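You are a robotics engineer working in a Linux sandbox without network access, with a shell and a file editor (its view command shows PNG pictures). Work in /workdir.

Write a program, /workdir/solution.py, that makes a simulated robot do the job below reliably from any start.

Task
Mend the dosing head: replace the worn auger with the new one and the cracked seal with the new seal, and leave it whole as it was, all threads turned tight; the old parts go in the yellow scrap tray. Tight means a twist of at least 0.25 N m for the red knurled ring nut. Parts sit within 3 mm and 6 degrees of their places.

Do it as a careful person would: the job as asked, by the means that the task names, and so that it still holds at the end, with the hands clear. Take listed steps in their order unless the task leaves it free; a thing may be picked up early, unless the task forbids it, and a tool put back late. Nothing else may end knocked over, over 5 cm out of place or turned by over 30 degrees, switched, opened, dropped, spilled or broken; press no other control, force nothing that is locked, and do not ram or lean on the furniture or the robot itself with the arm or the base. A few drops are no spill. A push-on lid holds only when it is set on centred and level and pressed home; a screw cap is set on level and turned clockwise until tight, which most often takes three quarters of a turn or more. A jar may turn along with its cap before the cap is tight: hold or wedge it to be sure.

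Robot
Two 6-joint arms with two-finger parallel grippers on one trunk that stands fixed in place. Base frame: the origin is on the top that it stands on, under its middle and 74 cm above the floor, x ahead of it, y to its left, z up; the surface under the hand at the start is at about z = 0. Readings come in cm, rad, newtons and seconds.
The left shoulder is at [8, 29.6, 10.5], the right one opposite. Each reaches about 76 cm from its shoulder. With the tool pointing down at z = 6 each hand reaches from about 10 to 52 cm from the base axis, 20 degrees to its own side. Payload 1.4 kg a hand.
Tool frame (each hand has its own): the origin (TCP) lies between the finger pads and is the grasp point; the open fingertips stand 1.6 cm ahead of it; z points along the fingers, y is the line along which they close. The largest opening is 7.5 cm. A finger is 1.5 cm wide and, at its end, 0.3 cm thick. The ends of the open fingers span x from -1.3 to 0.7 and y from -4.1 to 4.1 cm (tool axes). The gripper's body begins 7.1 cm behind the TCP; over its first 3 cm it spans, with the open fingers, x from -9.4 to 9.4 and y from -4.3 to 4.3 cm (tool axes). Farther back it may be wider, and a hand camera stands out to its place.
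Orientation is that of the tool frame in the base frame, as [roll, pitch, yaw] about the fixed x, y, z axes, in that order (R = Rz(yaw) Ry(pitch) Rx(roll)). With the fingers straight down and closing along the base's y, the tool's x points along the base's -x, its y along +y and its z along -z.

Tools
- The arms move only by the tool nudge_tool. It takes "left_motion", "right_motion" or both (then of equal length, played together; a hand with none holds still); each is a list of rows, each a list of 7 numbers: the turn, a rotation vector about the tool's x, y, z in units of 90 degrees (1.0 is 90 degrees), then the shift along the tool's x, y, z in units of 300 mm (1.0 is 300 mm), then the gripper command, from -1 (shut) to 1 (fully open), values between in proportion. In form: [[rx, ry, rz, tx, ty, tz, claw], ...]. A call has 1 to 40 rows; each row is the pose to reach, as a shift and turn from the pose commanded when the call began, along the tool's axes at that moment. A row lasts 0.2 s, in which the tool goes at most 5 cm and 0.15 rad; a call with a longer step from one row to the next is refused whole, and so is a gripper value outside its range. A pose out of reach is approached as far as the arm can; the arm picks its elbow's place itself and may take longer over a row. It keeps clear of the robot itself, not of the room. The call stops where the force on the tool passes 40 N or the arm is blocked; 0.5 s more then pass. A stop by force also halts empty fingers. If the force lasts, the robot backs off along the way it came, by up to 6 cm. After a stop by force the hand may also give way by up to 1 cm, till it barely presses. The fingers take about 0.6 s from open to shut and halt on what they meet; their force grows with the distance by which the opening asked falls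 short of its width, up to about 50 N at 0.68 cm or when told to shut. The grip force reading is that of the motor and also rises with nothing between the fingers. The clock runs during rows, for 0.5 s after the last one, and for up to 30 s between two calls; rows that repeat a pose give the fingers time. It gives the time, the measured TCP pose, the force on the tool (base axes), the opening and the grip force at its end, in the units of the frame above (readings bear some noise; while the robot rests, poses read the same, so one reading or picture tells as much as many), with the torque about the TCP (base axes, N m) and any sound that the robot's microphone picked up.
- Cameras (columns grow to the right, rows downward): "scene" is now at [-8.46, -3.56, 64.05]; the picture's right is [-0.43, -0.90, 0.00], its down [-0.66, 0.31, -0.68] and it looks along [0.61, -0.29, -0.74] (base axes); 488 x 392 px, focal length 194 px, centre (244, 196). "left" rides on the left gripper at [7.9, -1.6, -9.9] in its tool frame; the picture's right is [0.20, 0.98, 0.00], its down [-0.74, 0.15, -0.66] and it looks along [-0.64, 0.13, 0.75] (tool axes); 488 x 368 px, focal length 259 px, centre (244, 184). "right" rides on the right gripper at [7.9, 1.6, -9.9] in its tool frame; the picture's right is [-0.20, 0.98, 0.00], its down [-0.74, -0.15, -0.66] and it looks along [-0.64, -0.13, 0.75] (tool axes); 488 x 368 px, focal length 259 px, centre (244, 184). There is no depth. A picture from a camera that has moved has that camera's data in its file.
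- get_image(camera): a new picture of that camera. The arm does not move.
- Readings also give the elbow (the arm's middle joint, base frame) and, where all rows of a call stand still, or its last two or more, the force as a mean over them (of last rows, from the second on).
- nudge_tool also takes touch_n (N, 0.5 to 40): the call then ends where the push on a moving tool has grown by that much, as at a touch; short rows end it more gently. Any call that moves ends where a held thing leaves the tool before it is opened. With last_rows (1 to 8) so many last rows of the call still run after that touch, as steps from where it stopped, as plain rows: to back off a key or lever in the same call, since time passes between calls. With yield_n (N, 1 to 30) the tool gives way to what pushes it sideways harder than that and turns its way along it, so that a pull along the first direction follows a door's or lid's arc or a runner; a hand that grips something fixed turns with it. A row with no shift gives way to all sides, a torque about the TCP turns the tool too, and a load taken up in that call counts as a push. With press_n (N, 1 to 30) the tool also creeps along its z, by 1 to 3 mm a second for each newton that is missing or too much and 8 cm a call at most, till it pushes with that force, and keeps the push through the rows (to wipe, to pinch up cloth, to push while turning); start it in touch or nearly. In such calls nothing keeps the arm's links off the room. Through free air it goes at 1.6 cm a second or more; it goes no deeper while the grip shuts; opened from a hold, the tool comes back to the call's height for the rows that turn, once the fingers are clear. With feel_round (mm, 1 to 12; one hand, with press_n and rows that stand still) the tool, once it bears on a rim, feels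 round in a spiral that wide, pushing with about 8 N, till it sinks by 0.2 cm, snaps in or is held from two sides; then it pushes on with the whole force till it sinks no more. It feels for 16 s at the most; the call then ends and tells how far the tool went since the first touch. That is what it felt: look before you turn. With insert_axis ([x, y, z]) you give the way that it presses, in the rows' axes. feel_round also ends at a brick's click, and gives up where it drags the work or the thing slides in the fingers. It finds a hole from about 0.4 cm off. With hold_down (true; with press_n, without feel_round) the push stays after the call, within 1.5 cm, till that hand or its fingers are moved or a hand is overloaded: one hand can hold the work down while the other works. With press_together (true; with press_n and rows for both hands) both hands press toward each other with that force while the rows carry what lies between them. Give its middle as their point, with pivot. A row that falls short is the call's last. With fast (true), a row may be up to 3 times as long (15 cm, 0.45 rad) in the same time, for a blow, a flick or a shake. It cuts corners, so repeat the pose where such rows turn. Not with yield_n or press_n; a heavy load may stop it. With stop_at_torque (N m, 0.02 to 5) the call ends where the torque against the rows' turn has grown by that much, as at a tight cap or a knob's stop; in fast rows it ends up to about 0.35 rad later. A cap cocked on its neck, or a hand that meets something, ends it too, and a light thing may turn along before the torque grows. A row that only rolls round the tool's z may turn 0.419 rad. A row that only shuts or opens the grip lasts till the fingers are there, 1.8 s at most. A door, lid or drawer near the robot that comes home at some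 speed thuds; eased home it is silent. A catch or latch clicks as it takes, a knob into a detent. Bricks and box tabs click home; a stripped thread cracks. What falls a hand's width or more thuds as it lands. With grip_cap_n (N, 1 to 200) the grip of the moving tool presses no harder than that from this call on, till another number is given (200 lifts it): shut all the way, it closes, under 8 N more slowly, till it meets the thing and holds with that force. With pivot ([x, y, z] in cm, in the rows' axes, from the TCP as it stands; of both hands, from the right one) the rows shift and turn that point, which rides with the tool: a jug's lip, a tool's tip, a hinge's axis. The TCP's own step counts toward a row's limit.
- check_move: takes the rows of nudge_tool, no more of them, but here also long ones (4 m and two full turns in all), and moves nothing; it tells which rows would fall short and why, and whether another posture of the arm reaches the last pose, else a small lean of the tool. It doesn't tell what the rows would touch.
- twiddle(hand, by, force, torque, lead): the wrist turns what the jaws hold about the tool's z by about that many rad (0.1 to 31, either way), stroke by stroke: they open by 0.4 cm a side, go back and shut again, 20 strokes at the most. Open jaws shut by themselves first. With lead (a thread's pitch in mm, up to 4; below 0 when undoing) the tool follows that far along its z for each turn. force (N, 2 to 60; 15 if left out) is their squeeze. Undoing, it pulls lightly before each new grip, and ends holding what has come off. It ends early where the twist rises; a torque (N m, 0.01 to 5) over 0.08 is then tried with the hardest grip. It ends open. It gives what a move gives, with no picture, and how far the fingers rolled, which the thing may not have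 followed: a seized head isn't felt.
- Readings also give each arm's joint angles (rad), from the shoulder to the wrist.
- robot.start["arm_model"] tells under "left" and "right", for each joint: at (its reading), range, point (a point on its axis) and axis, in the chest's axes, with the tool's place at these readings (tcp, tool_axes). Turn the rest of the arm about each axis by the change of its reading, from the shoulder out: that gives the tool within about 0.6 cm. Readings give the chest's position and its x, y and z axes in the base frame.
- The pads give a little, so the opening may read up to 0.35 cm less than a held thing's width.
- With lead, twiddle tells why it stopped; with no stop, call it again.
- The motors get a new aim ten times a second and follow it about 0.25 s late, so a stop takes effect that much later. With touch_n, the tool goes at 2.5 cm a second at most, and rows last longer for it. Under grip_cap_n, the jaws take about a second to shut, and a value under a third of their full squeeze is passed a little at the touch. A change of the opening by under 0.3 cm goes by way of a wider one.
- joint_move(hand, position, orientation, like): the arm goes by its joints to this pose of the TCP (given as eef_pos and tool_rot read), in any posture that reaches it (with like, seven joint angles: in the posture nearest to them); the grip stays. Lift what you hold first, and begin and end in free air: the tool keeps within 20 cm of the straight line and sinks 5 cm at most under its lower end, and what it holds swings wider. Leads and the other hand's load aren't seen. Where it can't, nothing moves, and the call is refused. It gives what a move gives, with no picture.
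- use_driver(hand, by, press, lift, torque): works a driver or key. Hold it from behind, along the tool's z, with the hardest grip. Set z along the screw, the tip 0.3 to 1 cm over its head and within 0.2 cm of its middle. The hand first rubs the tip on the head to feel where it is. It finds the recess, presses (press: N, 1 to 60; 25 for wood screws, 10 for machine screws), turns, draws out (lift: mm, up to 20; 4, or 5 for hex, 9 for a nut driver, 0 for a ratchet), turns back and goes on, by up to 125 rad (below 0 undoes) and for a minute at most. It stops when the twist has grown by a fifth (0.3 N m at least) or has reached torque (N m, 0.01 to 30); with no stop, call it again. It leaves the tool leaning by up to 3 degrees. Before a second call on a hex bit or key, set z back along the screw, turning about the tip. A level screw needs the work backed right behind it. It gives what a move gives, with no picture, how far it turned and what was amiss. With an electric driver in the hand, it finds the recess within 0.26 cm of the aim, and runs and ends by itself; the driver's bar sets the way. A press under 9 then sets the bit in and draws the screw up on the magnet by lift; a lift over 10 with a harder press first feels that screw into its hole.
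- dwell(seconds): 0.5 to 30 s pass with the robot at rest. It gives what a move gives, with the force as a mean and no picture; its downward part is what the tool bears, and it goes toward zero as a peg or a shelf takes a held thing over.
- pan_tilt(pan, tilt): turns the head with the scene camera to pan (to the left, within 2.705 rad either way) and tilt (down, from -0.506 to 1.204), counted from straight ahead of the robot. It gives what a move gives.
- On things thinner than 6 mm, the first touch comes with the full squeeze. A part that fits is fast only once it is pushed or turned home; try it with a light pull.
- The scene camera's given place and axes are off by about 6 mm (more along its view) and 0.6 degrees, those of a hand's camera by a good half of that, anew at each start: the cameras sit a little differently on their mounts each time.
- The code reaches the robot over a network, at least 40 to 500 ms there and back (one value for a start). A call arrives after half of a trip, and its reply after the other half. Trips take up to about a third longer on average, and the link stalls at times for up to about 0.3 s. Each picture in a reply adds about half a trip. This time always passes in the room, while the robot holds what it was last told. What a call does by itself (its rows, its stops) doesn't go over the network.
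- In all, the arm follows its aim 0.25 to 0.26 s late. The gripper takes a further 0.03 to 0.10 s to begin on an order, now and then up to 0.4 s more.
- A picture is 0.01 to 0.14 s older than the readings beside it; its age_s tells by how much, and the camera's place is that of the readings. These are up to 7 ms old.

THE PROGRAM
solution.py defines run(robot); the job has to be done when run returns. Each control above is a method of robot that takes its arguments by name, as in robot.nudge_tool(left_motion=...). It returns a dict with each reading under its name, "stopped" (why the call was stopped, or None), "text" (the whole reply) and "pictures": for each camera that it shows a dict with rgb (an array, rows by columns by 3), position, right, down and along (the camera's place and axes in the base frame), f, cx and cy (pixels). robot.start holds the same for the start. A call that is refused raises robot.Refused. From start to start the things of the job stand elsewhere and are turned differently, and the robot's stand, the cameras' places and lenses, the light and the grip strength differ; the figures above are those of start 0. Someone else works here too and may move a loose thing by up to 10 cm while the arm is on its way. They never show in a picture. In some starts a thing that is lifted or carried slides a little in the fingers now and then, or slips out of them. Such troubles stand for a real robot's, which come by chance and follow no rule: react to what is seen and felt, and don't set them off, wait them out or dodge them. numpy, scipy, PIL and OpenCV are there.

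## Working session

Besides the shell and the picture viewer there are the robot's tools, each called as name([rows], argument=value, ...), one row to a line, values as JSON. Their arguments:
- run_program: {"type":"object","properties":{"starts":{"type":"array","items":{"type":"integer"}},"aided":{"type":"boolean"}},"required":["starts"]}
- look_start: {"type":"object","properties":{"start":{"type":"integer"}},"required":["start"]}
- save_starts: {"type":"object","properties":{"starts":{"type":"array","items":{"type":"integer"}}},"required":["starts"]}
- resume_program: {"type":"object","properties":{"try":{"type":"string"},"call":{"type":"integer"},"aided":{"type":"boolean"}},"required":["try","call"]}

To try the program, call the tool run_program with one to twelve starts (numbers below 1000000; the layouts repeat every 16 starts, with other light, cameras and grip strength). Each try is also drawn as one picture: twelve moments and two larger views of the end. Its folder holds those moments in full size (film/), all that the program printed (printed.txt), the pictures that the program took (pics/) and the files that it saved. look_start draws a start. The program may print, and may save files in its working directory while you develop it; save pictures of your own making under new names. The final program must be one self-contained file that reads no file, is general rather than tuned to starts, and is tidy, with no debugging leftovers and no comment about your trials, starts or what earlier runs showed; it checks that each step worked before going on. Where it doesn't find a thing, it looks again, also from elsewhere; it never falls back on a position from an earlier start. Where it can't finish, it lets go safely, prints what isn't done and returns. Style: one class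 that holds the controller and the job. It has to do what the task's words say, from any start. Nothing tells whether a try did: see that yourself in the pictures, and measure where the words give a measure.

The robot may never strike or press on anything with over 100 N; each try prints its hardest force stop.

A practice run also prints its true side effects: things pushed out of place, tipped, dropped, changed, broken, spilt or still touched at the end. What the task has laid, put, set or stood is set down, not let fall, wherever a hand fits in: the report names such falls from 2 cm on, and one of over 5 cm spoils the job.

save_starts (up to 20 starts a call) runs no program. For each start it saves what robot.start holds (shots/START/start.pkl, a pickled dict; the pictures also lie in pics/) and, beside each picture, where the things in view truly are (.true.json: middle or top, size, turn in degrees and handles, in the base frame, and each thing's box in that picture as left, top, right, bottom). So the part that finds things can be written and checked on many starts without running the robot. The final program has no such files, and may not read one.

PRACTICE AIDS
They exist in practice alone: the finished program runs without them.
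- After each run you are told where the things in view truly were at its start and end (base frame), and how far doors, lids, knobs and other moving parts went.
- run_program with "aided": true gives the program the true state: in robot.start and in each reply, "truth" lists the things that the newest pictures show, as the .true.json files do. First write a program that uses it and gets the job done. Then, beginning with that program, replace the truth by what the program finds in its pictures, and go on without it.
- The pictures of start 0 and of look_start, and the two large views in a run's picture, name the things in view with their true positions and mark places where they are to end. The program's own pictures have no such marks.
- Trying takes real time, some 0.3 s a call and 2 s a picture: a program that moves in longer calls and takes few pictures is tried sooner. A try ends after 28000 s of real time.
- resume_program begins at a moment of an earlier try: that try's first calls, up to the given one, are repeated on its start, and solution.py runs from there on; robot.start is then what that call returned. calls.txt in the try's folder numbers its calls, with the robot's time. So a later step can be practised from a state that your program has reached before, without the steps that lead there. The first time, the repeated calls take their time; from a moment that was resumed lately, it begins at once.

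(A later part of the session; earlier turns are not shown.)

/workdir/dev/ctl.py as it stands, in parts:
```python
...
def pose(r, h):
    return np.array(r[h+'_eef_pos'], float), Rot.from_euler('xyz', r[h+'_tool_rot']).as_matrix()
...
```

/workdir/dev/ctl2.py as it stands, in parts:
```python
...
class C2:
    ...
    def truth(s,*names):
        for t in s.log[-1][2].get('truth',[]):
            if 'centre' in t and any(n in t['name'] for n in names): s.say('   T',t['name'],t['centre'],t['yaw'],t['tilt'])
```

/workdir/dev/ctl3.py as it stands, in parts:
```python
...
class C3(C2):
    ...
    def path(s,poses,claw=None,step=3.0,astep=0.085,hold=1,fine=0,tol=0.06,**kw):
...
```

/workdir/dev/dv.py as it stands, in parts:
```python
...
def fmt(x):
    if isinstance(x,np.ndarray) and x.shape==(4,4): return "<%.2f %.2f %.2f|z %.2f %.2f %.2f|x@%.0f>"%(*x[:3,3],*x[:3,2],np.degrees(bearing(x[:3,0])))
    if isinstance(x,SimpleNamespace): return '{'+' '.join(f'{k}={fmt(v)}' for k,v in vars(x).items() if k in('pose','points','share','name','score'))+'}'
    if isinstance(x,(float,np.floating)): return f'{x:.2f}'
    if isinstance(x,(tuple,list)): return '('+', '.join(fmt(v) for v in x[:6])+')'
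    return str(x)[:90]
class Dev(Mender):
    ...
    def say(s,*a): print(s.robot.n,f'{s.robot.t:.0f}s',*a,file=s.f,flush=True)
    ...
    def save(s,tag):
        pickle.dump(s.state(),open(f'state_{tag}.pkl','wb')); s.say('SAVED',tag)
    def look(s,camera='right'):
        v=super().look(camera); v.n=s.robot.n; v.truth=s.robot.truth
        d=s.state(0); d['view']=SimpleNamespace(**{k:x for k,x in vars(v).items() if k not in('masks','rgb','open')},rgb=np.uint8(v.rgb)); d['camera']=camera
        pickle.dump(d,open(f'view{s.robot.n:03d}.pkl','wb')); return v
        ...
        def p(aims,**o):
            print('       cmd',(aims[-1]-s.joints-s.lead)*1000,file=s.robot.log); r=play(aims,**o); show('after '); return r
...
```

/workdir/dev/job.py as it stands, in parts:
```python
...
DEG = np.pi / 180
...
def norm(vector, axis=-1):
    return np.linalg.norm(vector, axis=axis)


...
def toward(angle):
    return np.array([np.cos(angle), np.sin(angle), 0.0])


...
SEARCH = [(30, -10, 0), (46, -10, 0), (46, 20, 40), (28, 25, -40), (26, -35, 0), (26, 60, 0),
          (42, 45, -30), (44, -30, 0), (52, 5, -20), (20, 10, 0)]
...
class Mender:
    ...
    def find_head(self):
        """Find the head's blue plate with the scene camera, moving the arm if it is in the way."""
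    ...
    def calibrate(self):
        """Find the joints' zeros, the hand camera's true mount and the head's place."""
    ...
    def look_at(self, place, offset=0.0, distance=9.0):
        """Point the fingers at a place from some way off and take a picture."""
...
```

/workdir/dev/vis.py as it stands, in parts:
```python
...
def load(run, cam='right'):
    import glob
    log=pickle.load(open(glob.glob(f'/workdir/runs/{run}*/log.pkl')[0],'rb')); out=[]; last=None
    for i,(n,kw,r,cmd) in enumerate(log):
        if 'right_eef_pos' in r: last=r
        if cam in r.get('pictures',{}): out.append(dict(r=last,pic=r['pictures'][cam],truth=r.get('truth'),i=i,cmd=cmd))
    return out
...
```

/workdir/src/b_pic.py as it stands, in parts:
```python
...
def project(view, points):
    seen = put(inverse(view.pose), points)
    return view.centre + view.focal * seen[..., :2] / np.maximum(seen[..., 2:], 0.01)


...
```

```bash
cd /workdir; cat src/f_handle.py src/g_job.py; cat dev/dv.py; cat dev/sol_rings.py; cat dev/build.sh; cat dev/show.py
```

```text
    # ------------------------------------------------------------ picking and placing

    def must(self, done, what):
        if not done:
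            raise Setback(f"{what}: {self.reply['stopped'] or 'not reached'}")

    def rise(self, height, step=1.5):
        self.must(self.line(moved(self.pose, Z * height), step), "the hand could not rise")

    def close_on(self, part, grasp, back):
        """Come to the grasp from back, aimed anew by a last look, and take hold of the part."""
        self.travel(moved(grasp, back))
        seen = self.sight(self.look(), part, part.pose, (0.4, 0.4, 0.25))
        if seen is None or norm((seen - part.pose)[:3, 3]) > 1.2:
            raise Setback(f"the {part.name} is no longer where it was")
        grasp, part.pose = moved(grasp, (seen - part.pose)[:3, 3]), seen
        self.must(self.through([moved(grasp, back * share) for share in (0.7, 0.4, 0.2, 0.08, 0)]),
                  f"the fingers met something beside the {part.name}")
        self.settle(grasp, 0.1)
        self.grip(0)
        if abs(self.gap - part.width) > 0.45:
            raise Setback(f"the fingers did not get hold of the {part.name}")
        part.in_hand = inverse(self.pose) @ part.pose
        part.in_hand[1, 3] -= put(part.in_hand, Z * self.held_height(part))[1]
        self.held = part
        self.posts.pop(part.name, None)

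    @staticmethod
    def held_height(part):
        """How far up its own axis a part is nearest to the TCP."""
        return -part.in_hand[:3, 3] @ part.in_hand[:3, 2]

    def check_hold(self):
        """Look at the part in the fingers and note how it sits there now."""
        part, view = self.held, self.look()
        start = self.pose @ part.in_hand
        mask = view.masks[part.colour] & view.open
        seen = fit(view, [([part.marks], mask, ~mask & view.open)], start,
                   freedoms((0.3, 0.1, 0.3), (0.02, 0.1, 0.02), self.pose[:3, :3]), (14, 8, 4, 2, 2))
        if seen.points < 20 or abs(self.gap - part.width) > 0.45:
            raise Setback(f"the {part.name} is not in the fingers as it should be")
        part.in_hand = inverse(self.pose) @ seen.pose
        return view

    def upright_at(self, place, offset=0.0):
        """The tool pose that stands the held part upright at a place."""
        tool = inverse(self.held.in_hand)
        return frame(place, (self.heading(place) + offset - bearing(tool[:3, 1]) + np.pi / 2) * Z) @ tool

    def let_go(self, rise=3.0):
        part, self.held = self.held, None
        part.pose = self.pose @ part.in_hand
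        self.grip(part.width + 1.4)
        self.rise(rise)

    def set_down(self, goal):
        """Lower the held part till it bears on what is under it."""
        self.must(self.through([moved(goal, Z * height) for height in (1.5, 0.8, 0.4, 0.1, -0.15, -0.25)]),
                  f"the {self.held.name} could not be set down")

    def pick_ring(self, ring):
        self.grip(ring.width + 1.6)
        self.locate(ring)
        place, choices = ring.pose[:3, 3], []
        for offset, lean in itertools.product(range(-90, 91, 15), (0, 10, 20, 30)):
            pose = hand(place, self.heading(place) + offset * DEG, lean * DEG) @ frame([-0.15, 0, -1.25])
            lowest = put(pose, finger(1, 0))[:, 2].min()
            choices.append((abs(offset) / 100 + lean / 20, moved(pose, Z * (place[2] + 0.2 - lowest))))
        self.close_on(ring, self.roomiest(choices, self.gap, Z * 2.5), Z * 2.5)
        self.rise(3)
        self.check_hold()

    def park_ring(self, ring):
        goal = self.upright_at(self.free_spot(22, 11))
        self.travel(moved(goal, Z * 2.5))
        self.set_down(goal)
        self.let_go()

    def mount_ring(self, ring, height):
        """Set the held ring on the spigot, with its foot at that height."""
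        for nudge in [0 * X, 0.15 * X, -0.15 * X, 0.15 * Y, -0.15 * Y]:
            self.travel(self.upright_at(self.head[:3, 3] + Z * (SOCKET_TOP + 3)))
            head = self.sight_plate(self.check_hold())
            goal = self.upright_at(put(head, Z * height + nudge))
            above = moved(goal, Z * (SOCKET_TOP + 0.35 - height))
            self.line(above, 0.9)
            self.settle(above)
            self.line(moved(goal, -0.2 * Z), 0.3)
            if (self.pose - goal)[2, 3] < 0.6:
                self.let_go()
                return
            self.rise(2)
        raise Setback(f"the {ring.name} would not go over the spigot")

    def sight_plate(self, view):
        """The head's pose as this picture shows it, or as calibrated if the picture shows too little."""
        seen = fit(view, [([PLATE], view.masks["plate"], view.masks["table"])], self.head,
                   freedoms(0.2, 0.006), (5, 3, 2, 2))
        return seen.pose if seen.points > 40 else self.head

    def scrap(self, part, end):
        """Lay the held part in the scrap tray, toward its near (-1) or far (1) end."""
        middle, length = self.find_tray()
        along = toward(length) * np.sign(toward(length) @ (middle - self.base))
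        spot = middle + end * 3 * along
        across = self.heading(spot) + wrapped(length + np.pi / 2 - self.heading(spot), np.pi)
        for heading in (across, self.heading(spot)):
            goal = hand(spot, heading, -10 * DEG if part.colour == "rust" else 0)
            hull = put(goal @ part.in_hand, part.hull)
            lowest = min(hull[:, 2].min(), put(goal, finger(1, 0))[:, 2].min())
            shift = spot - (hull.min(0) + hull.max(0)) / 2
            goal = moved(goal, [*shift[:2], spot[2] + 0.15 - lowest])
            if self.posture(goal) is not None and self.posture(moved(goal, Z * 5)) is not None:
                break
        self.travel(moved(goal, Z * 5))
        view = self.look()
        round_it = project(view, spot + 3 * toward_all(np.arange(36) * 10 * DEG))[None]
        if sample(view.masks["table"], round_it).sum() > 2:
            self.look_at(self.head[:3, 3] + Z * 9)
            raise Setback("the scrap tray is no longer where it was")
        self.line(moved(goal, Z * 2))
        self.set_down(goal)
        self.let_go(5)

    # ------------------------------------------------------------ the nut and the tube

    def straddle(self):
        """Bring the open fingers round the nut, from the side and past the tube."""
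        self.grip(FULL_GAP)
        heading = self.heading(self.head[:3, 3])
        self.travel(hand(self.head[:3, 3] - 7.5 * toward(heading) + Z * 11.5, heading))
        self.line(hand(self.head[:3, 3] + Z * 11.5, heading))
        head = self.sight_plate(self.look())
        grasp = hand(put(head, Z * (NUT_FOOT + 3.85)), heading)
        self.line(grasp, 1.5)
        self.settle(grasp, 0.1)

    def unscrew(self, tube):
        self.straddle()
        self.roll(STROKE / 2)
        for stroke in range(6):
            self.grip(0, 30)
            if abs(self.gap - 5.65) > 0.4:
                raise Setback("the fingers did not get hold of the ring nut")
            self.roll(-STROKE)
            self.grip(FULL_GAP)
            self.roll(STROKE if stroke < 5 else STROKE / 2)
        tube.pose = self.head @ frame(Z * (NUT_FOOT + NUT_RISE))
        self.leave_nut()

    def leave_nut(self):
        heading = self.heading(self.head[:3, 3])
        self.rise(11.5 - self.pose[2, 3])
        self.line(hand(self.head[:3, 3] - 7.5 * toward(heading) + Z * 11.5, heading))

    def pick_tube(self, tube):
        self.grip(FULL_GAP)
        place = tube.pose[:3, 3]
        drop = NUT_HANG - NUT_RISE if place[2] > NUT_FOOT else 0.0
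        grasp = hand(place + Z * (drop + 5.9), self.heading(place), 30 * DEG)
        self.close_on(tube, grasp, Z * 4)
        tube.in_hand = tube.in_hand @ frame(Z * (drop - NUT_HANG))
        self.must(self.line(moved(self.pose, Z * 1.5), 0.4), "the tube would not come off")
        self.must(self.line(moved(self.pose, Z * 8.3), 1.2), "the tube would not come off")
        self.check_hold()

    def park_tube(self, tube):
        spot = self.free_spot(24, 16)
        goal = self.upright_at(spot)
        self.travel(moved(goal, Z * 2))
        self.line(moved(goal, Z * (2 - NUT_HANG)), 0.6)
        self.set_down(moved(goal, -Z * NUT_HANG))
        tube.in_hand = tube.in_hand @ frame(Z * NUT_HANG)
        self.let_go(5)
        self.posts[tube.name] = spot, 3.0, TUBE_LENGTH

    def pick_worn_auger(self, auger):
        self.grip(4.5)
        place = auger.pose[:3, 3]
        grasp = hand(place + Z * 6.1, self.heading(place), 50 * DEG)
        self.travel(moved(grasp, Z * 4))
        self.look()
        self.line(grasp, 1.2)
        self.settle(grasp, 0.1)
        self.grip(0)
        auger.in_hand, self.held = inverse(self.pose) @ auger.pose, auger
        self.posts["head"] = place, 2.4, SOCKET_TOP
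        self.must(self.line(moved(self.pose, Z * 3), 0.6), "the worn auger would not come out")
        self.look()
"""Development harness: logging, truth and checkpoints around the real class."""
import pickle, sys, time, glob, os
from job import *
import job
np.set_printoptions(precision=2, suppress=True, linewidth=250)
class Spy:
    def __init__(s, robot):
        s._r=robot; s.start=robot.start; s.n=0; s.truth={}; s.Refused=robot.Refused; s.last=None; s.t=0; s.log=open('moves.txt','w')
    def __getattr__(s, name):
        f=getattr(s._r,name)
        def call(**kw):
            r=f(**kw); s.n+=1; s.t=r.get('time_s',s.t)
            if name=='get_image': s.truth={t['name']:t for t in r.get('truth',[]) if 'centre' in t}; s.last=r
            else: print(s.n,name,'%.0fs'%s.t,r.get('right_eef_pos'),r.get('right_tool_rot'),'F',r.get('right_mean force',r.get('right_wrist_force')),'T',r.get('right_torque'),'gap',r.get('right_finger_gap'),r.get('right_finger_force'),r.get('stopped') or '',*[f'{k}:{v}' for k,v in r.items() if 'sound' in k or 'reach' in k],file=s.log,flush=True)
            return r
        return call
def fmt(x):
    if isinstance(x,np.ndarray) and x.shape==(4,4): return "<%.2f %.2f %.2f|z %.2f %.2f %.2f|x@%.0f>"%(*x[:3,3],*x[:3,2],np.degrees(bearing(x[:3,0])))
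    if isinstance(x,SimpleNamespace): return '{'+' '.join(f'{k}={fmt(v)}' for k,v in vars(x).items() if k in('pose','points','share','name','score'))+'}'
    if isinstance(x,(float,np.floating)): return f'{x:.2f}'
    if isinstance(x,(tuple,list)): return '('+', '.join(fmt(v) for v in x[:6])+')'
    return str(x)[:90]
class Dev(Mender):
    TRACE=()
    def __init__(s, robot, state=None):
        s.f=open('dev.txt','w'); spy=Spy(robot)
        if state:
            s.__dict__.update(pickle.load(open(state,'rb'))); spy.n=s.calls; s.robot=spy
        else: super().__init__(spy)
        for name in s.TRACE: s.trace(name)
    def trace(s,name):
        f=getattr(s,name)
        def g(*a,**k):
            r=f(*a,**k); s.say(name,*[getattr(x,'name',None) or fmt(x) for x in a if not hasattr(x,'rgb') and not isinstance(x,list)],'->',fmt(r)); return r
        setattr(s,name,g)
    def say(s,*a): print(s.robot.n,f'{s.robot.t:.0f}s',*a,file=s.f,flush=True)
    def state(s,views=12):
        d={k:v for k,v in s.__dict__.items() if k not in('robot','f') and not callable(v)}; d['calls']=s.robot.n; d['views']=s.views[-views:] if views else []; return d
    def save(s,tag):
        pickle.dump(s.state(),open(f'state_{tag}.pkl','wb')); s.say('SAVED',tag)
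    def look(s,camera='right'):
        v=super().look(camera); v.n=s.robot.n; v.truth=s.robot.truth
        d=s.state(0); d['view']=SimpleNamespace(**{k:x for k,x in vars(v).items() if k not in('masks','rgb','open')},rgb=np.uint8(v.rgb)); d['camera']=camera
        pickle.dump(d,open(f'view{s.robot.n:03d}.pkl','wb')); return v
    def play(s,aims,**o):
        r=super().play(aims,**o)
        if not r: s.say('STOP',s.pose[:3,3],s.force,(s.reply['stopped'] or 'out of reach')[:110])
        for k,v in s.reply.items():
            if 'sound' in k or 'heard' in k: s.say('SOUND',k,v)
        return r
    def settle(s,goal,*a,**k):
        play=s.play; show=lambda t: print('   ',t,between(goal,s.pose)*[10,10,10,57,57,57],'joints',(s.joints-s.solve(goal,s.joints))*1000,'lead',s.lead*1000,file=s.robot.log,flush=True)
        def p(aims,**o):
            print('       cmd',(aims[-1]-s.joints-s.lead)*1000,file=s.robot.log); r=play(aims,**o); show('after '); return r
        show('settle'); s.play=p
        try: return super().settle(goal,*a,**k)
        finally: del s.play
    def where(s,*a): s.say(*a,fmt(s.pose),'F',s.force,'T',s.reply['right_torque'],'gap',s.gap)
    def true(s,*names):
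        for k,t in s.robot.truth.items():
            if any(n in k for n in names): s.say('    T',k,t['centre'],t['yaw'],t['tilt'])
def loadview(path):
    d=pickle.load(open(path,'rb')); m=Mender.__new__(Mender); m.__dict__.update(d); v=d['view']; v.rgb=np.float32(v.rgb)
    if hasattr(m,'classify'): m.classify(v,d['camera'])
    else:
        r,b=tints(v.rgb); t=m.table_tint[d['camera']]; v.masks=colours(r-t[0],b-t[1]); v.open=np.ones(r.shape,bool)
    m.views=[v]
    return m,v
def draw(v,items,sc=3,crop=None):
    im=cv2.resize(np.uint8(255*(v.rgb[...,::-1]/255)**0.75),None,fx=sc,fy=sc,interpolation=cv2.INTER_CUBIC)
    for bodies,pose,col in items:
        P,_=outline(v,bodies,pose,1.5)
        for u,w in project(v,put(pose,P)):
            if abs(u)<2000 and abs(w)<2000: cv2.circle(im,(int(u*sc),int(w*sc)),0 if sc<4 else 1,col,-1)
    if crop is not None:
        u,w=(project(v,crop[0])*sc).astype(int); h=int(crop[1]*sc); im=cv2.copyMakeBorder(im,h*3,h*3,h*3,h*3,0)[max(0,w+2*h):max(0,w+2*h)+2*h,max(0,u+2*h):max(0,u+2*h)+2*h]
        if im.shape[:2]!=(2*h,2*h): im=np.zeros((2*h,2*h,3),np.uint8)
    im=im[::-1,::-1].copy() if v.reading is not None else im
    cv2.putText(im,str(getattr(v,'n','')),(4,16),0,0.55,(0,255,255),1); return im
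def sheet(ims,cols,name='z'):
    ims=list(ims)
    while len(ims)%cols: ims.append(ims[0]*0)
    cv2.imwrite(f'/workdir/pics/{name}.png',np.vstack([np.hstack(ims[i:i+cols]) for i in range(0,len(ims),cols)]))
import sys, traceback; sys.path.insert(0, '/workdir/dev')
from dv import *
class D(Dev):
    TRACE=('sight','sight_plate')
    def grip(s,gap,force=200):
        super().grip(gap,force)
        if gap==0 and force==200: s.where('grip')
    def check_hold(s):
        a=s.held.in_hand; v=super().check_hold(); s.say('hold',fmt(a),'->',fmt(s.held.in_hand)); return v
    def let_go(s,*a):
        s.where('let go'); n=s.held.name; super().let_go(*a); s.look(); s.true(n)
def run(robot):
    m=D(robot)
    try:
        m.find_head(); m.calibrate(); m.say('head',fmt(m.head))
        at=lambda z: m.head@frame(Z*z)
        tube=m.tube=new_part('tube','red',NUT,np.vstack([NUT,TUBE+Z*NUT_HANG]),2.7,at(NUT_FOOT))
        worn=m.worn=new_part('worn auger','rust',AUGER,AUGER,1.7,at(AUGER_FOOT))
        brass=m.brass=new_part('brass ring','yellow',RING,RING,4.1,at(6.0))
        old=m.old=new_part('cracked seal','tan',RING,RING,4.1,at(5.2))
        seal=m.seal=new_part('new seal','blue',RING,RING,4.1)
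        m.save('cal')
        m.unscrew(tube); m.save('loose')
        m.pick_tube(tube); m.park_tube(tube); m.posts['head']=m.head[:3,3],2.4,13.3; m.save('parked')
        m.pick_worn_auger(worn); m.scrap(worn,1); m.save('worn')
        m.pick_ring(brass); m.park_ring(brass); m.save('brass')
        m.pick_ring(old); m.scrap(old,-1); m.save('old')
        m.pick_ring(seal); m.mount_ring(seal,5.2); m.save('seal')
        m.pick_ring(brass); m.mount_ring(brass,6.0); m.save('rings')
    except Exception:
        m.say(traceback.format_exc()[-700:]); m.look()
cat /workdir/src/[a-z]_*.py > /workdir/dev/job.py
import sys
from dv import *
# show.py run cols scale sel(comma list of view numbers or a:b of index)
d=sys.argv[1]; fs=sorted(glob.glob(f'/workdir/runs/{d}/view*.pkl')); a=sys.argv[4]
fs=eval('fs['+a+']') if ':' in a else [f'/workdir/runs/{d}/view{int(i):03d}.pkl' for i in a.split(',')]
ims=[]
for f in fs:
    m,v=loadview(f); it=[]
    if m.held: it.append(([m.held.marks],m.pose@m.held.in_hand,(0,255,255)))
    im=draw(v,it,2)[:736]; sc=float(sys.argv[3])/2
    if len(sys.argv)>5:
        k=np.uint8(v.masks[sys.argv[5]]&v.open); k=cv2.resize(k,None,fx=2,fy=2,interpolation=0)[:736]; k=k[::-1,::-1] if v.reading is not None else k
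        cv2.drawContours(im,cv2.findContours(np.ascontiguousarray(k),cv2.RETR_LIST,1)[0],-1,(255,0,255),1)
    im=cv2.resize(im,None,fx=sc,fy=sc,interpolation=cv2.INTER_AREA); cv2.putText(im,str(v.n),(4,36),0,0.6,(0,255,255),1); ims.append(im)
sheet(ims,int(sys.argv[2]))
```

View /workdir/pics/lay.png

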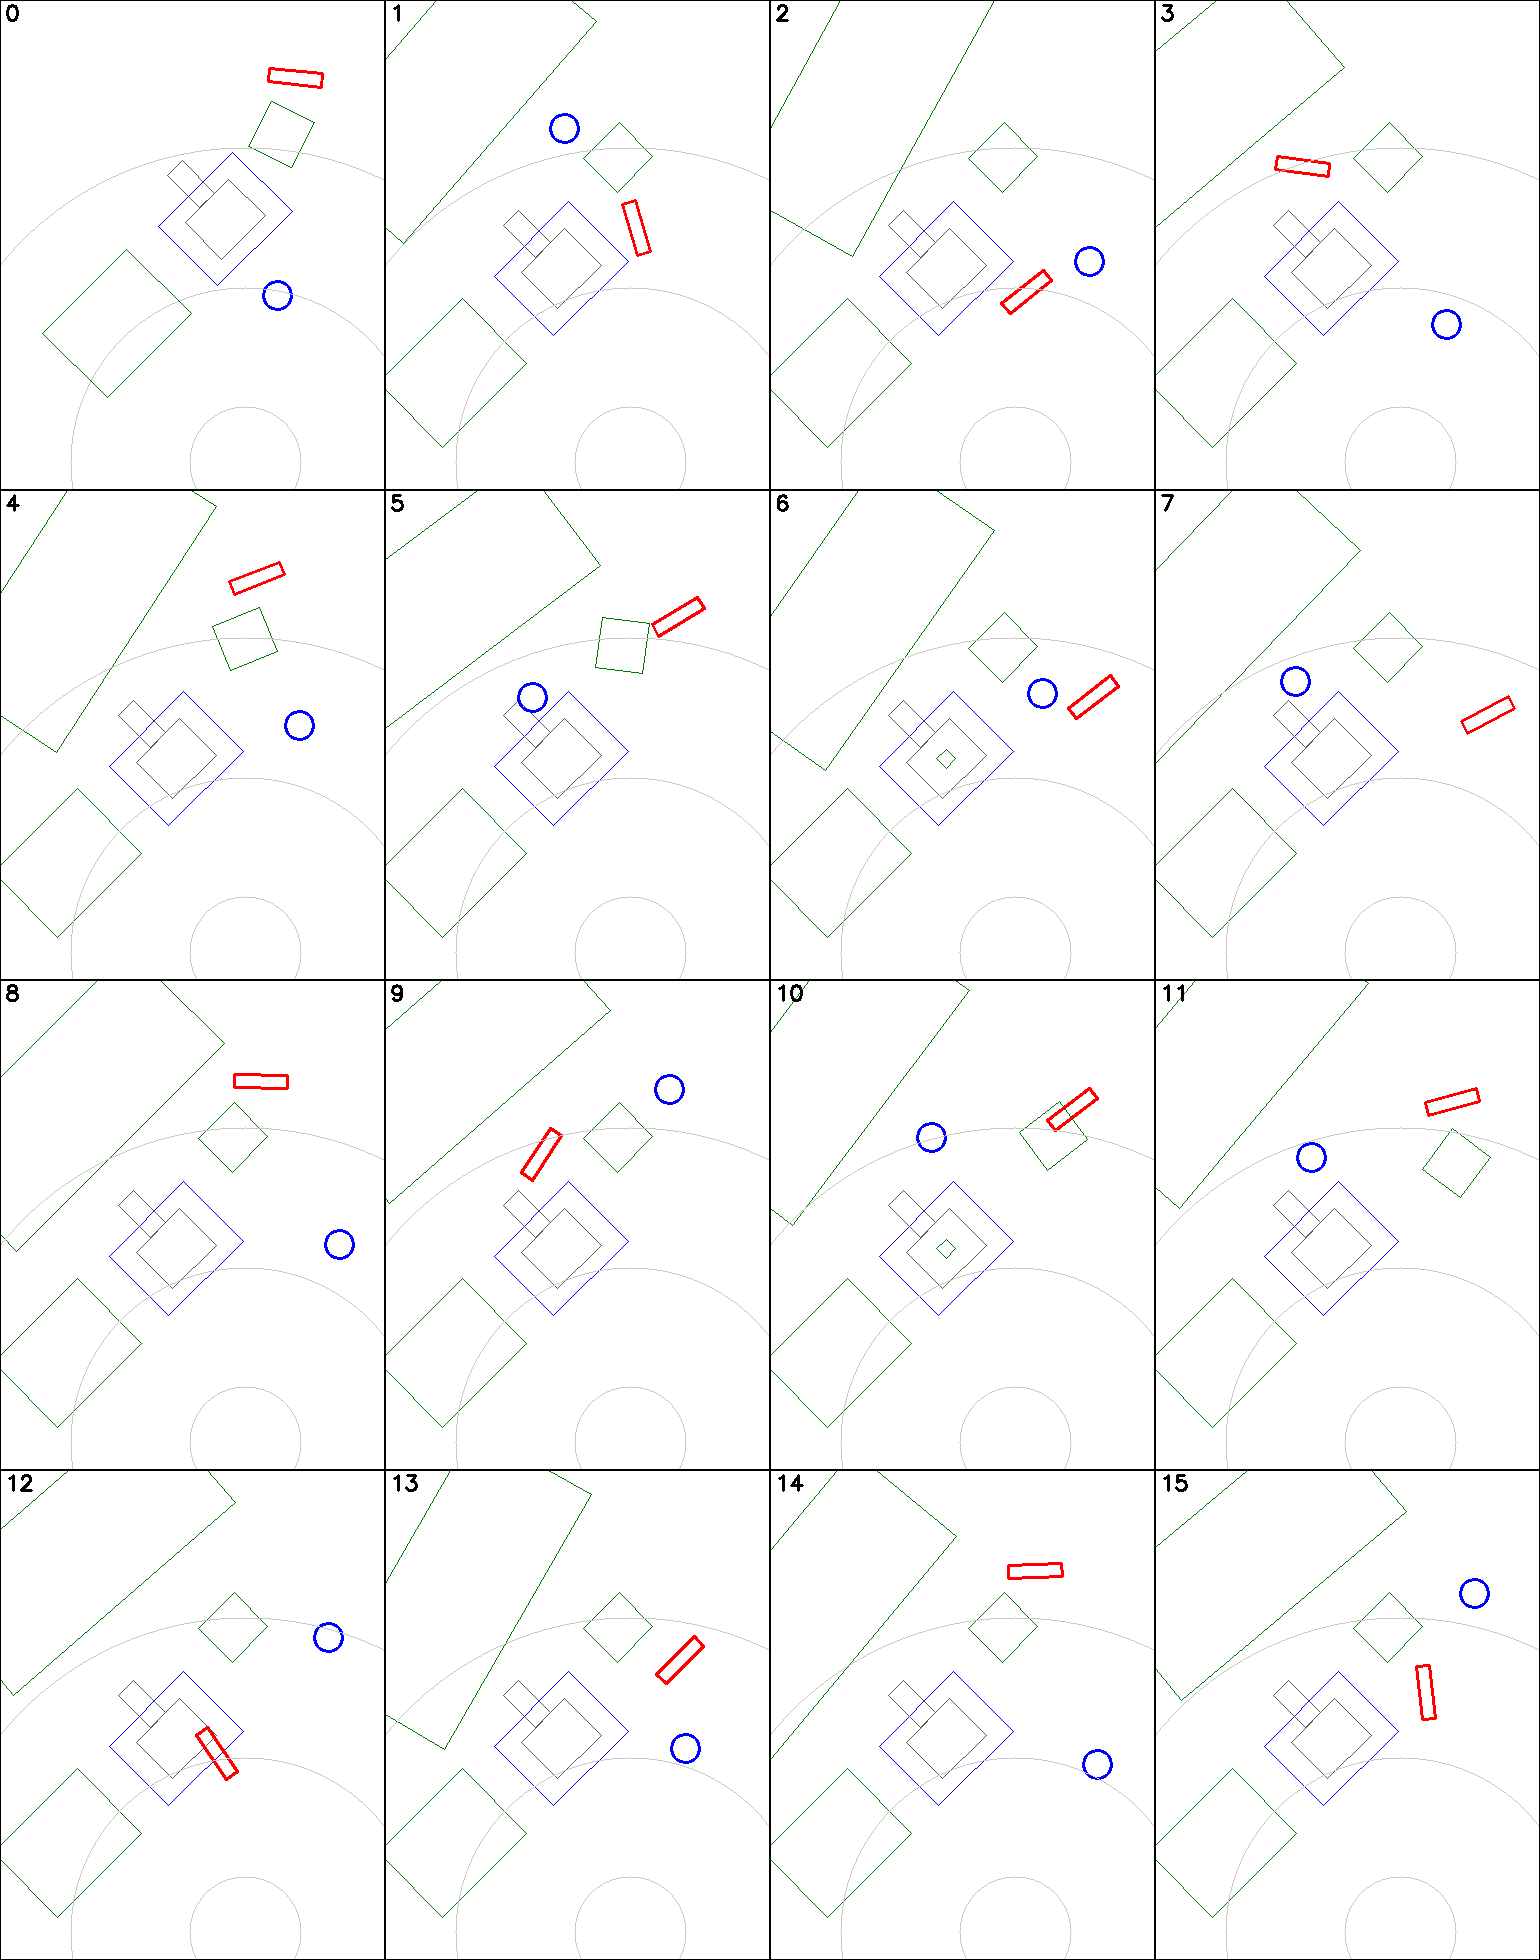

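```bash
cd /workdir; ls runs/023_start2 | head -80; cat runs/023_start2/dev.txt | cut -c1-220 | tail -70
```

```text
calls.txt
dev.txt
film
film.png
moves.txt
pics
printed.txt
solution.py
state_brass.pkl
state_cal.pkl
state_loose.pkl
state_old.pkl
state_parked.pkl
state_rings.pkl
state_seal.pkl
state_worn.pkl
view001.pkl
view003.pkl
view005.pkl
view007.pkl
view009.pkl
view011.pkl
view013.pkl
view015.pkl
view019.pkl
view053.pkl
view059.pkl
view065.pkl
view068.pkl
view074.pkl
view075.pkl
view077.pkl
view082.pkl
view085.pkl
view087.pkl
view092.pkl
view097.pkl
view100.pkl
view102.pkl
view109.pkl
view110.pkl
view112.pkl
view117.pkl
view120.pkl
view122.pkl
view129.pkl
view131.pkl
view139.pkl
view142.pkl
view144.pkl
view151.pkl
view153.pkl
view159.pkl
view167.pkl
view175.pkl
view183.pkl
15 26s head <33.15 -20.26 0.00|z 0.00 0.00 1.00|x@-45>
15 26s SAVED cal
19 35s sight_plate -> <32.78 -20.39 0.17|z 0.00 -0.00 1.00|x@-45>
50 100s SAVED loose
53 105s sight tube <33.15 -20.26 5.00|z 0.00 0.00 1.00|x@-45> (0.40, 0.40, 0.25) -> <33.33 -20.33 4.88|z -0.01 -0.01 1.00|x@-45>
56 110s grip <33.33 -20.30 12.55|z 0.48 0.17 -0.86|x@-161> F [1.57 0.61 1.67] T [-0.03, 0.11, 0.0] gap 2.62
59 114s hold <4.19 0.04 7.14|z -0.50 -0.00 -0.87|x@-113> -> <4.14 -0.01 7.04|z -0.48 -0.00 -0.88|x@-113>
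59 114s free_spot 24 16 -> [ 24.49 -45.49   0.  ]
62 124s let go <25.04 -45.84 5.87|z 0.38 -0.32 -0.87|x@140> F [-1.4  0.7  4.6] T [0.04, 0.09, -0.05] gap 2.62
65 127s     T dosing tube [25.5, -45.5, 3.6] -100.0 0
65 127s SAVED parked
72 139s grip <33.18 -20.28 11.81|z 0.73 0.26 -0.64|x@-161> F [1.2  0.98 0.69] T [-0.04, 0.03, -0.01] gap 1.8
75 142s find_tray -> ([19.49 -4.74  0.4 ], 2.37)
79 151s let go <18.79 -1.25 4.27|z -0.12 -0.13 -0.98|x@-134> F [2.4 1.3 6.2] T [-0.2, 0.1, 0.07] gap 1.8
82 154s     T worn auger [18.2, -3.6, 1.3] -43.0 90
82 154s SAVED worn
85 159s sight brass ring <33.15 -20.26 6.00|z 0.00 0.00 1.00|x@-45> (0.60, 0.60, 0.20) -> <32.74 -20.56 6.58|z -0.01 -0.00 1.00|x@-45>
85 159s roomiest 5.70 [0.  0.  2.5] -> <32.88 -20.51 8.38|z 0.00 0.00 -1.00|x@-161>
87 161s sight brass ring <32.74 -20.56 6.58|z -0.01 -0.00 1.00|x@-45> (0.40, 0.40, 0.25) -> <32.81 -20.36 6.62|z -0.01 -0.01 1.00|x@-45>
90 165s grip <32.92 -20.22 8.45|z 0.02 0.01 -1.00|x@-161> F [ 0.41 -0.12  1.83] T [0.05, -0.01, 0.03] gap 3.99
92 167s hold <0.18 0.01 1.82|z -0.01 -0.01 -1.00|x@-116> -> <0.10 -0.01 2.14|z 0.02 -0.00 -1.00|x@-116>
92 167s free_spot 22 11 -> [ 39.99 -34.99   0.  ]
94 173s let go <40.32 -34.82 2.47|z -0.01 0.00 -1.00|x@172> F [0.4 0.2 5.1] T [-0.01, -0.05, 0.08] gap 3.99
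97 176s SAVED brass
100 181s sight cracked seal <33.15 -20.26 5.20|z 0.00 0.00 1.00|x@-45> (0.60, 0.60, 0.20) -> <32.78 -20.37 5.71|z -0.01 -0.00 1.00|x@-45>
100 181s roomiest 5.71 [0.  0.  2.5] -> <32.92 -20.31 7.51|z 0.00 0.00 -1.00|x@-160>
102 184s sight cracked seal <32.78 -20.37 5.71|z -0.01 -0.00 1.00|x@-45> (0.40, 0.40, 0.25) -> <32.69 -20.41 5.86|z -0.01 -0.00 1.00|x@-45>
107 191s grip <32.75 -20.37 7.57|z 0.01 0.01 -1.00|x@-160> F [1.37 0.85 0.5 ] T [-0.02, 0.01, 0.01] gap 3.99
109 192s hold <0.09 -0.02 1.71|z 0.00 0.01 -1.00|x@-115> -> <0.02 0.02 1.76|z -0.01 0.01 -1.00|x@-115>
110 192s find_tray -> ([19.49 -4.74  0.4 ], 2.36)
114 200s let go <21.59 -6.97 2.87|z -0.01 0.00 -1.00|x@-135> F [0.2 0.1 9.1] T [0.13, -0.02, -0.03] gap 3.99
117 204s     T cracked seal [22.3, -6.8, 0.8] -17.0 0
117 204s SAVED old
120 210s sight new seal <35.08 -40.64 -0.00|z 0.00 0.00 1.00|x@0> (0.60, 0.60, 0.20) -> <33.90 -40.91 0.37|z 0.00 -0.01 1.00|x@0>
120 210s roomiest 5.70 [0.  0.  2.5] -> <34.04 -40.96 2.17|z 0.00 -0.00 -1.00|x@159>
122 213s sight new seal <33.90 -40.91 0.37|z 0.00 -0.01 1.00|x@0> (0.40, 0.40, 0.25) -> <33.73 -40.75 0.66|z 0.01 -0.01 1.00|x@0>
127 220s grip <33.76 -40.79 2.23|z 0.00 -0.01 -1.00|x@159> F [ 1.4  -0.66  0.23] T [0.06, -0.03, 0.0] gap 4.05
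129 222s hold <0.05 0.02 1.57|z -0.01 -0.01 -1.00|x@159> -> <0.02 0.02 1.61|z -0.02 -0.02 -1.00|x@159>
131 225s hold <0.02 0.02 1.61|z -0.02 -0.02 -1.00|x@159> -> <0.01 0.02 1.63|z -0.02 -0.01 -1.00|x@159>
131 225s sight_plate -> <32.90 -20.36 0.25|z -0.00 -0.00 1.00|x@-45>
136 233s let go <32.76 -20.28 7.37|z 0.02 0.00 -1.00|x@-161> F [ 0.8 -0.2  5.5] T [0.04, 0.11, 0.0] gap 4.05
139 236s     T new seal [33.6, -20.1, 5.6] 104.0 0
139 236s SAVED seal
142 241s sight brass ring <40.20 -34.81 0.34|z -0.01 0.00 1.00|x@-73> (0.60, 0.60, 0.20) -> <40.10 -34.98 0.52|z -0.01 0.00 1.00|x@-73>
142 241s roomiest 5.64 [0.  0.  2.5] -> <40.25 -35.01 2.32|z 0.00 -0.00 -1.00|x@172>
144 243s sight brass ring <40.10 -34.98 0.52|z -0.01 0.00 1.00|x@-73> (0.40, 0.40, 0.25) -> <40.07 -35.05 0.50|z -0.01 0.01 1.00|x@-73>
149 251s grip <40.19 -35.07 2.12|z 0.00 -0.00 -1.00|x@172> F [-0.35  0.4   3.57] T [-0.1, -0.05, 0.05] gap 4.01
151 252s hold <0.13 -0.01 1.62|z 0.00 0.00 -1.00|x@-116> -> <0.04 0.00 1.82|z 0.02 0.01 -1.00|x@-115>
153 256s hold <0.04 0.00 1.82|z 0.02 0.01 -1.00|x@-115> -> <-0.06 -0.02 1.92|z 0.01 0.01 -1.00|x@-115>
153 256s sight_plate -> <32.75 -20.28 0.24|z 0.00 -0.00 1.00|x@-45>
159 264s hold <-0.06 -0.02 1.92|z 0.01 0.01 -1.00|x@-115> -> <-0.10 -0.04 1.98|z 0.03 0.01 -1.00|x@-115>
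159 264s sight_plate -> <32.82 -20.44 0.16|z 0.00 -0.00 1.00|x@-45>
167 274s hold <-0.10 -0.04 1.98|z 0.03 0.01 -1.00|x@-115> -> <-0.12 -0.04 1.99|z 0.03 0.01 -1.00|x@-115>
167 274s sight_plate -> <32.77 -20.40 0.21|z -0.00 -0.00 1.00|x@-45>
175 285s hold <-0.12 -0.04 1.99|z 0.03 0.01 -1.00|x@-115> -> <-0.11 -0.03 1.98|z 0.03 0.01 -1.00|x@-115>
175 285s sight_plate -> <32.81 -20.46 0.17|z 0.00 -0.01 1.00|x@-45>
180 292s let go <32.92 -20.37 8.34|z -0.02 0.00 -1.00|x@-160> F [ 0.5 -0.2  0.4] T [-0.02, 0.04, -0.01] gap 4.01
183 295s SAVED rings
```

```bash
cd /workdir/dev; sh build.sh; cat > a1.py <<'E'
from dv import *
ims=[]
for f in sorted(glob.glob('/workdir/runs/0[12][0-9]_*/view*.pkl')):
    d=pickle.load(open(f,'rb')); v=d['view']
    if d['camera']!='right' or 'new auger' not in getattr(v,'truth',{}): continue
    c=np.array(v.truth['new auger']['centre']); dist=norm(v.pose[:3,3]-c); p=project(v,c)
    if dist<24 and 40<p[0]<450 and 40<p[1]<330:
        print(f[14:],round(dist,1),p,v.truth['new auger'])
E
python a1.py | cut -c1-200 | head -40; ls ../runs/01[1-7]*/ | head -60
```

```text
018_start12/view007.pkl 23.3 [168.73  79.27] {'name': 'new auger', 'centre': [31.5, -26.0, 1.8], 'size': [1.9, 1.9, 7.6], 'yaw': -145.0, 'tilt': 90, 'foot_top_z': [0.8, 2.7]}
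018_start12/view009.pkl 23.3 [196.71 111.34] {'name': 'new auger', 'centre': [31.5, -26.0, 1.8], 'size': [1.9, 1.9, 7.6], 'yaw': -145.0, 'tilt': 90, 'foot_top_z': [0.8, 2.7]}
018_start12/view015.pkl 23.8 [285.76  82.37] {'name': 'new auger', 'centre': [31.5, -26.0, 1.8], 'size': [1.9, 1.9, 7.6], 'yaw': -145.0, 'tilt': 90, 'foot_top_z': [0.8, 2.7]}
023_start2/view087.pkl 22.7 [86.04 44.77] {'name': 'new auger', 'centre': [30.3, -31.7, 1.0], 'size': [1.9, 1.9, 7.6], 'yaw': -52.0, 'tilt': 90, 'foot_top_z': [0.0, 1.9]}
023_start2/view092.pkl 23.4 [87.39 43.32] {'name': 'new auger', 'centre': [30.3, -31.7, 1.0], 'size': [1.9, 1.9, 7.6], 'yaw': -52.0, 'tilt': 90, 'foot_top_z': [0.0, 1.9]}
023_start2/view102.pkl 22.1 [77.23 46.37] {'name': 'new auger', 'centre': [30.3, -31.7, 1.0], 'size': [1.9, 1.9, 7.6], 'yaw': -52.0, 'tilt': 90, 'foot_top_z': [0.0, 1.9]}
023_start2/view109.pkl 22.6 [82.48 47.74] {'name': 'new auger', 'centre': [30.3, -31.7, 1.0], 'size': [1.9, 1.9, 7.6], 'yaw': -52.0, 'tilt': 90, 'foot_top_z': [0.0, 1.9]}
023_start2/view183.pkl 23.4 [91.46 52.7 ] {'name': 'new auger', 'centre': [30.3, -31.7, 1.0], 'size': [1.9, 1.9, 7.6], 'yaw': -52.0, 'tilt': 90, 'foot_top_z': [0.0, 1.9]}
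024_start12/view007.pkl 23.3 [168.43  82.37] {'name': 'new auger', 'centre': [31.5, -26.0, 1.8], 'size': [1.9, 1.9, 7.6], 'yaw': -145.0, 'tilt': 90, 'foot_top_z': [0.8, 2.7]}
024_start12/view009.pkl 23.2 [191.56 109.82] {'name': 'new auger', 'centre': [31.5, -26.0, 1.8], 'size': [1.9, 1.9, 7.6], 'yaw': -145.0, 'tilt': 90, 'foot_top_z': [0.8, 2.7]}
024_start12/view015.pkl 23.8 [283.43  81.8 ] {'name': 'new auger', 'centre': [31.5, -26.0, 1.8], 'size': [1.9, 1.9, 7.6], 'yaw': -145.0, 'tilt': 90, 'foot_top_z': [0.8, 2.7]}
024_start12/view019.pkl 21.1 [170.    58.09] {'name': 'new auger', 'centre': [31.5, -26.0, 1.8], 'size': [1.9, 1.9, 7.6], 'yaw': -145.0, 'tilt': 90, 'foot_top_z': [0.8, 2.7]}
024_start12/view088.pkl 20.0 [169.49  53.84] {'name': 'new auger', 'centre': [31.5, -26.0, 1.8], 'size': [1.9, 1.9, 7.6], 'yaw': -145.0, 'tilt': 90, 'foot_top_z': [0.8, 2.7]}
024_start12/view093.pkl 20.4 [172.4   62.42] {'name': 'new auger', 'centre': [31.5, -26.0, 1.8], 'size': [1.9, 1.9, 7.6], 'yaw': -145.0, 'tilt': 90, 'foot_top_z': [0.8, 2.7]}
024_start12/view103.pkl 19.0 [161.52  58.01] {'name': 'new auger', 'centre': [31.5, -26.0, 1.8], 'size': [1.9, 1.9, 7.6], 'yaw': -145.0, 'tilt': 90, 'foot_top_z': [0.8, 2.7]}
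024_start12/view110.pkl 19.6 [167.99  64.47] {'name': 'new auger', 'centre': [31.5, -26.0, 1.8], 'size': [1.9, 1.9, 7.6], 'yaw': -145.0, 'tilt': 90, 'foot_top_z': [0.8, 2.7]}
024_start12/view132.pkl 20.6 [165.49  52.21] {'name': 'new auger', 'centre': [31.5, -26.0, 1.8], 'size': [1.9, 1.9, 7.6], 'yaw': -145.0, 'tilt': 90, 'foot_top_z': [0.8, 2.7]}
024_start12/view139.pkl 21.0 [171.49  57.32] {'name': 'new auger', 'centre': [31.5, -26.0, 1.8], 'size': [1.9, 1.9, 7.6], 'yaw': -145.0, 'tilt': 90, 'foot_top_z': [0.8, 2.7]}
024_start12/view147.pkl 20.8 [169.27  56.99] {'name': 'new auger', 'centre': [31.5, -26.0, 1.8], 'size': [1.9, 1.9, 7.6], 'yaw': -145.0, 'tilt': 90, 'foot_top_z': [0.8, 2.7]}
024_start12/view155.pkl 20.9 [169.3   58.77] {'name': 'new auger', 'centre': [31.5, -26.0, 1.8], 'size': [1.9, 1.9, 7.6], 'yaw': -145.0, 'tilt': 90, 'foot_top_z': [0.8, 2.7]}
024_start12/view163.pkl 19.6 [169.44  65.57] {'name': 'new auger', 'centre': [31.5, -26.0, 1.8], 'size': [1.9, 1.9, 7.6], 'yaw': -145.0, 'tilt': 90, 'foot_top_z': [0.8, 2.7]}
024_start12/view177.pkl 21.8 [168.6   63.03] {'name': 'new auger', 'centre': [31.5, -26.0, 1.8], 'size': [1.9, 1.9, 7.6], 'yaw': -145.0, 'tilt': 90, 'foot_top_z': [0.8, 2.7]}
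024_start12/view185.pkl 21.4 [174.13  61.27] {'name': 'new auger', 'centre': [31.5, -26.0, 1.8], 'size': [1.9, 1.9, 7.6], 'yaw': -145.0, 'tilt': 90, 'foot_top_z': [0.8, 2.7]}
024_start12/view193.pkl 21.8 [172.81  56.83] {'name': 'new auger', 'centre': [31.5, -26.0, 1.8], 'size': [1.9, 1.9, 7.6], 'yaw': -145.0, 'tilt': 90, 'foot_top_z': [0.8, 2.7]}
024_start12/view201.pkl 21.8 [176.55  58.76] {'name': 'new auger', 'centre': [31.5, -26.0, 1.8], 'size': [1.9, 1.9, 7.6], 'yaw': -145.0, 'tilt': 90, 'foot_top_z': [0.8, 2.7]}
024_start12/view209.pkl 21.9 [177.38  58.3 ] {'name': 'new auger', 'centre': [31.5, -26.0, 1.8], 'size': [1.9, 1.9, 7.6], 'yaw': -145.0, 'tilt': 90, 'foot_top_z': [0.8, 2.7]}
024_start12/view216.pkl 20.6 [177.41  72.15] {'name': 'new auger', 'centre': [31.5, -26.0, 1.8], 'size': [1.9, 1.9, 7.6], 'yaw': -145.0, 'tilt': 90, 'foot_top_z': [0.8, 2.7]}
../runs/011_start7/:
calls.txt
dev.txt
film
film.png
log.pkl
pics
printed.txt
solution.py

../runs/012_start7/:
calls.txt
dev.txt
film
film.png
log.pkl
pics
printed.txt
solution.py

../runs/013_start7/:
calls.txt
dev.txt
film
film.png
log.pkl
pics
printed.txt
solution.py

../runs/014_start7/:
calls.txt
dev.txt
film
film.png
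log.pkl
pics
printed.txt
solution.py

../runs/015_start7/:
calls.txt
dev.txt
film
film.png
log.pkl
pics
printed.txt
solution.py

../runs/016_start7/:
calls.txt
dev.txt
film
film.png
log.pkl
pics
printed.txt
solution.py
```

```bash
cd /workdir; cat > solution.py <<'E'
import sys, traceback; sys.path.insert(0, '/workdir/dev')
from dv import *
class D(Dev):
    TRACE=()
def run(robot):
    m=D(robot)
    try:
        m.find_head(); m.calibrate(); m.say('head',fmt(m.head)); m.save('cal')
        c=None
        for reach, heading, offset in SEARCH[:5]:
            try: m.look_at(m.base + reach * toward(heading * DEG), offset * DEG, 17)
            except Setback as e: m.say('search',reach,heading,e)
        for v in m.views:
            if 'new auger' in v.truth: c=np.array(v.truth['new auger']['centre'])
        m.say('auger',c)
        for off,dist in((0,9),(50,6)):
            try: m.look_at(c,off*DEG,dist); m.say('seen',off)
            except Setback as e: m.say(off,e)
    except Exception:
        m.say(traceback.format_exc()[-700:]); m.look()
E
```

```text
(no output)
```

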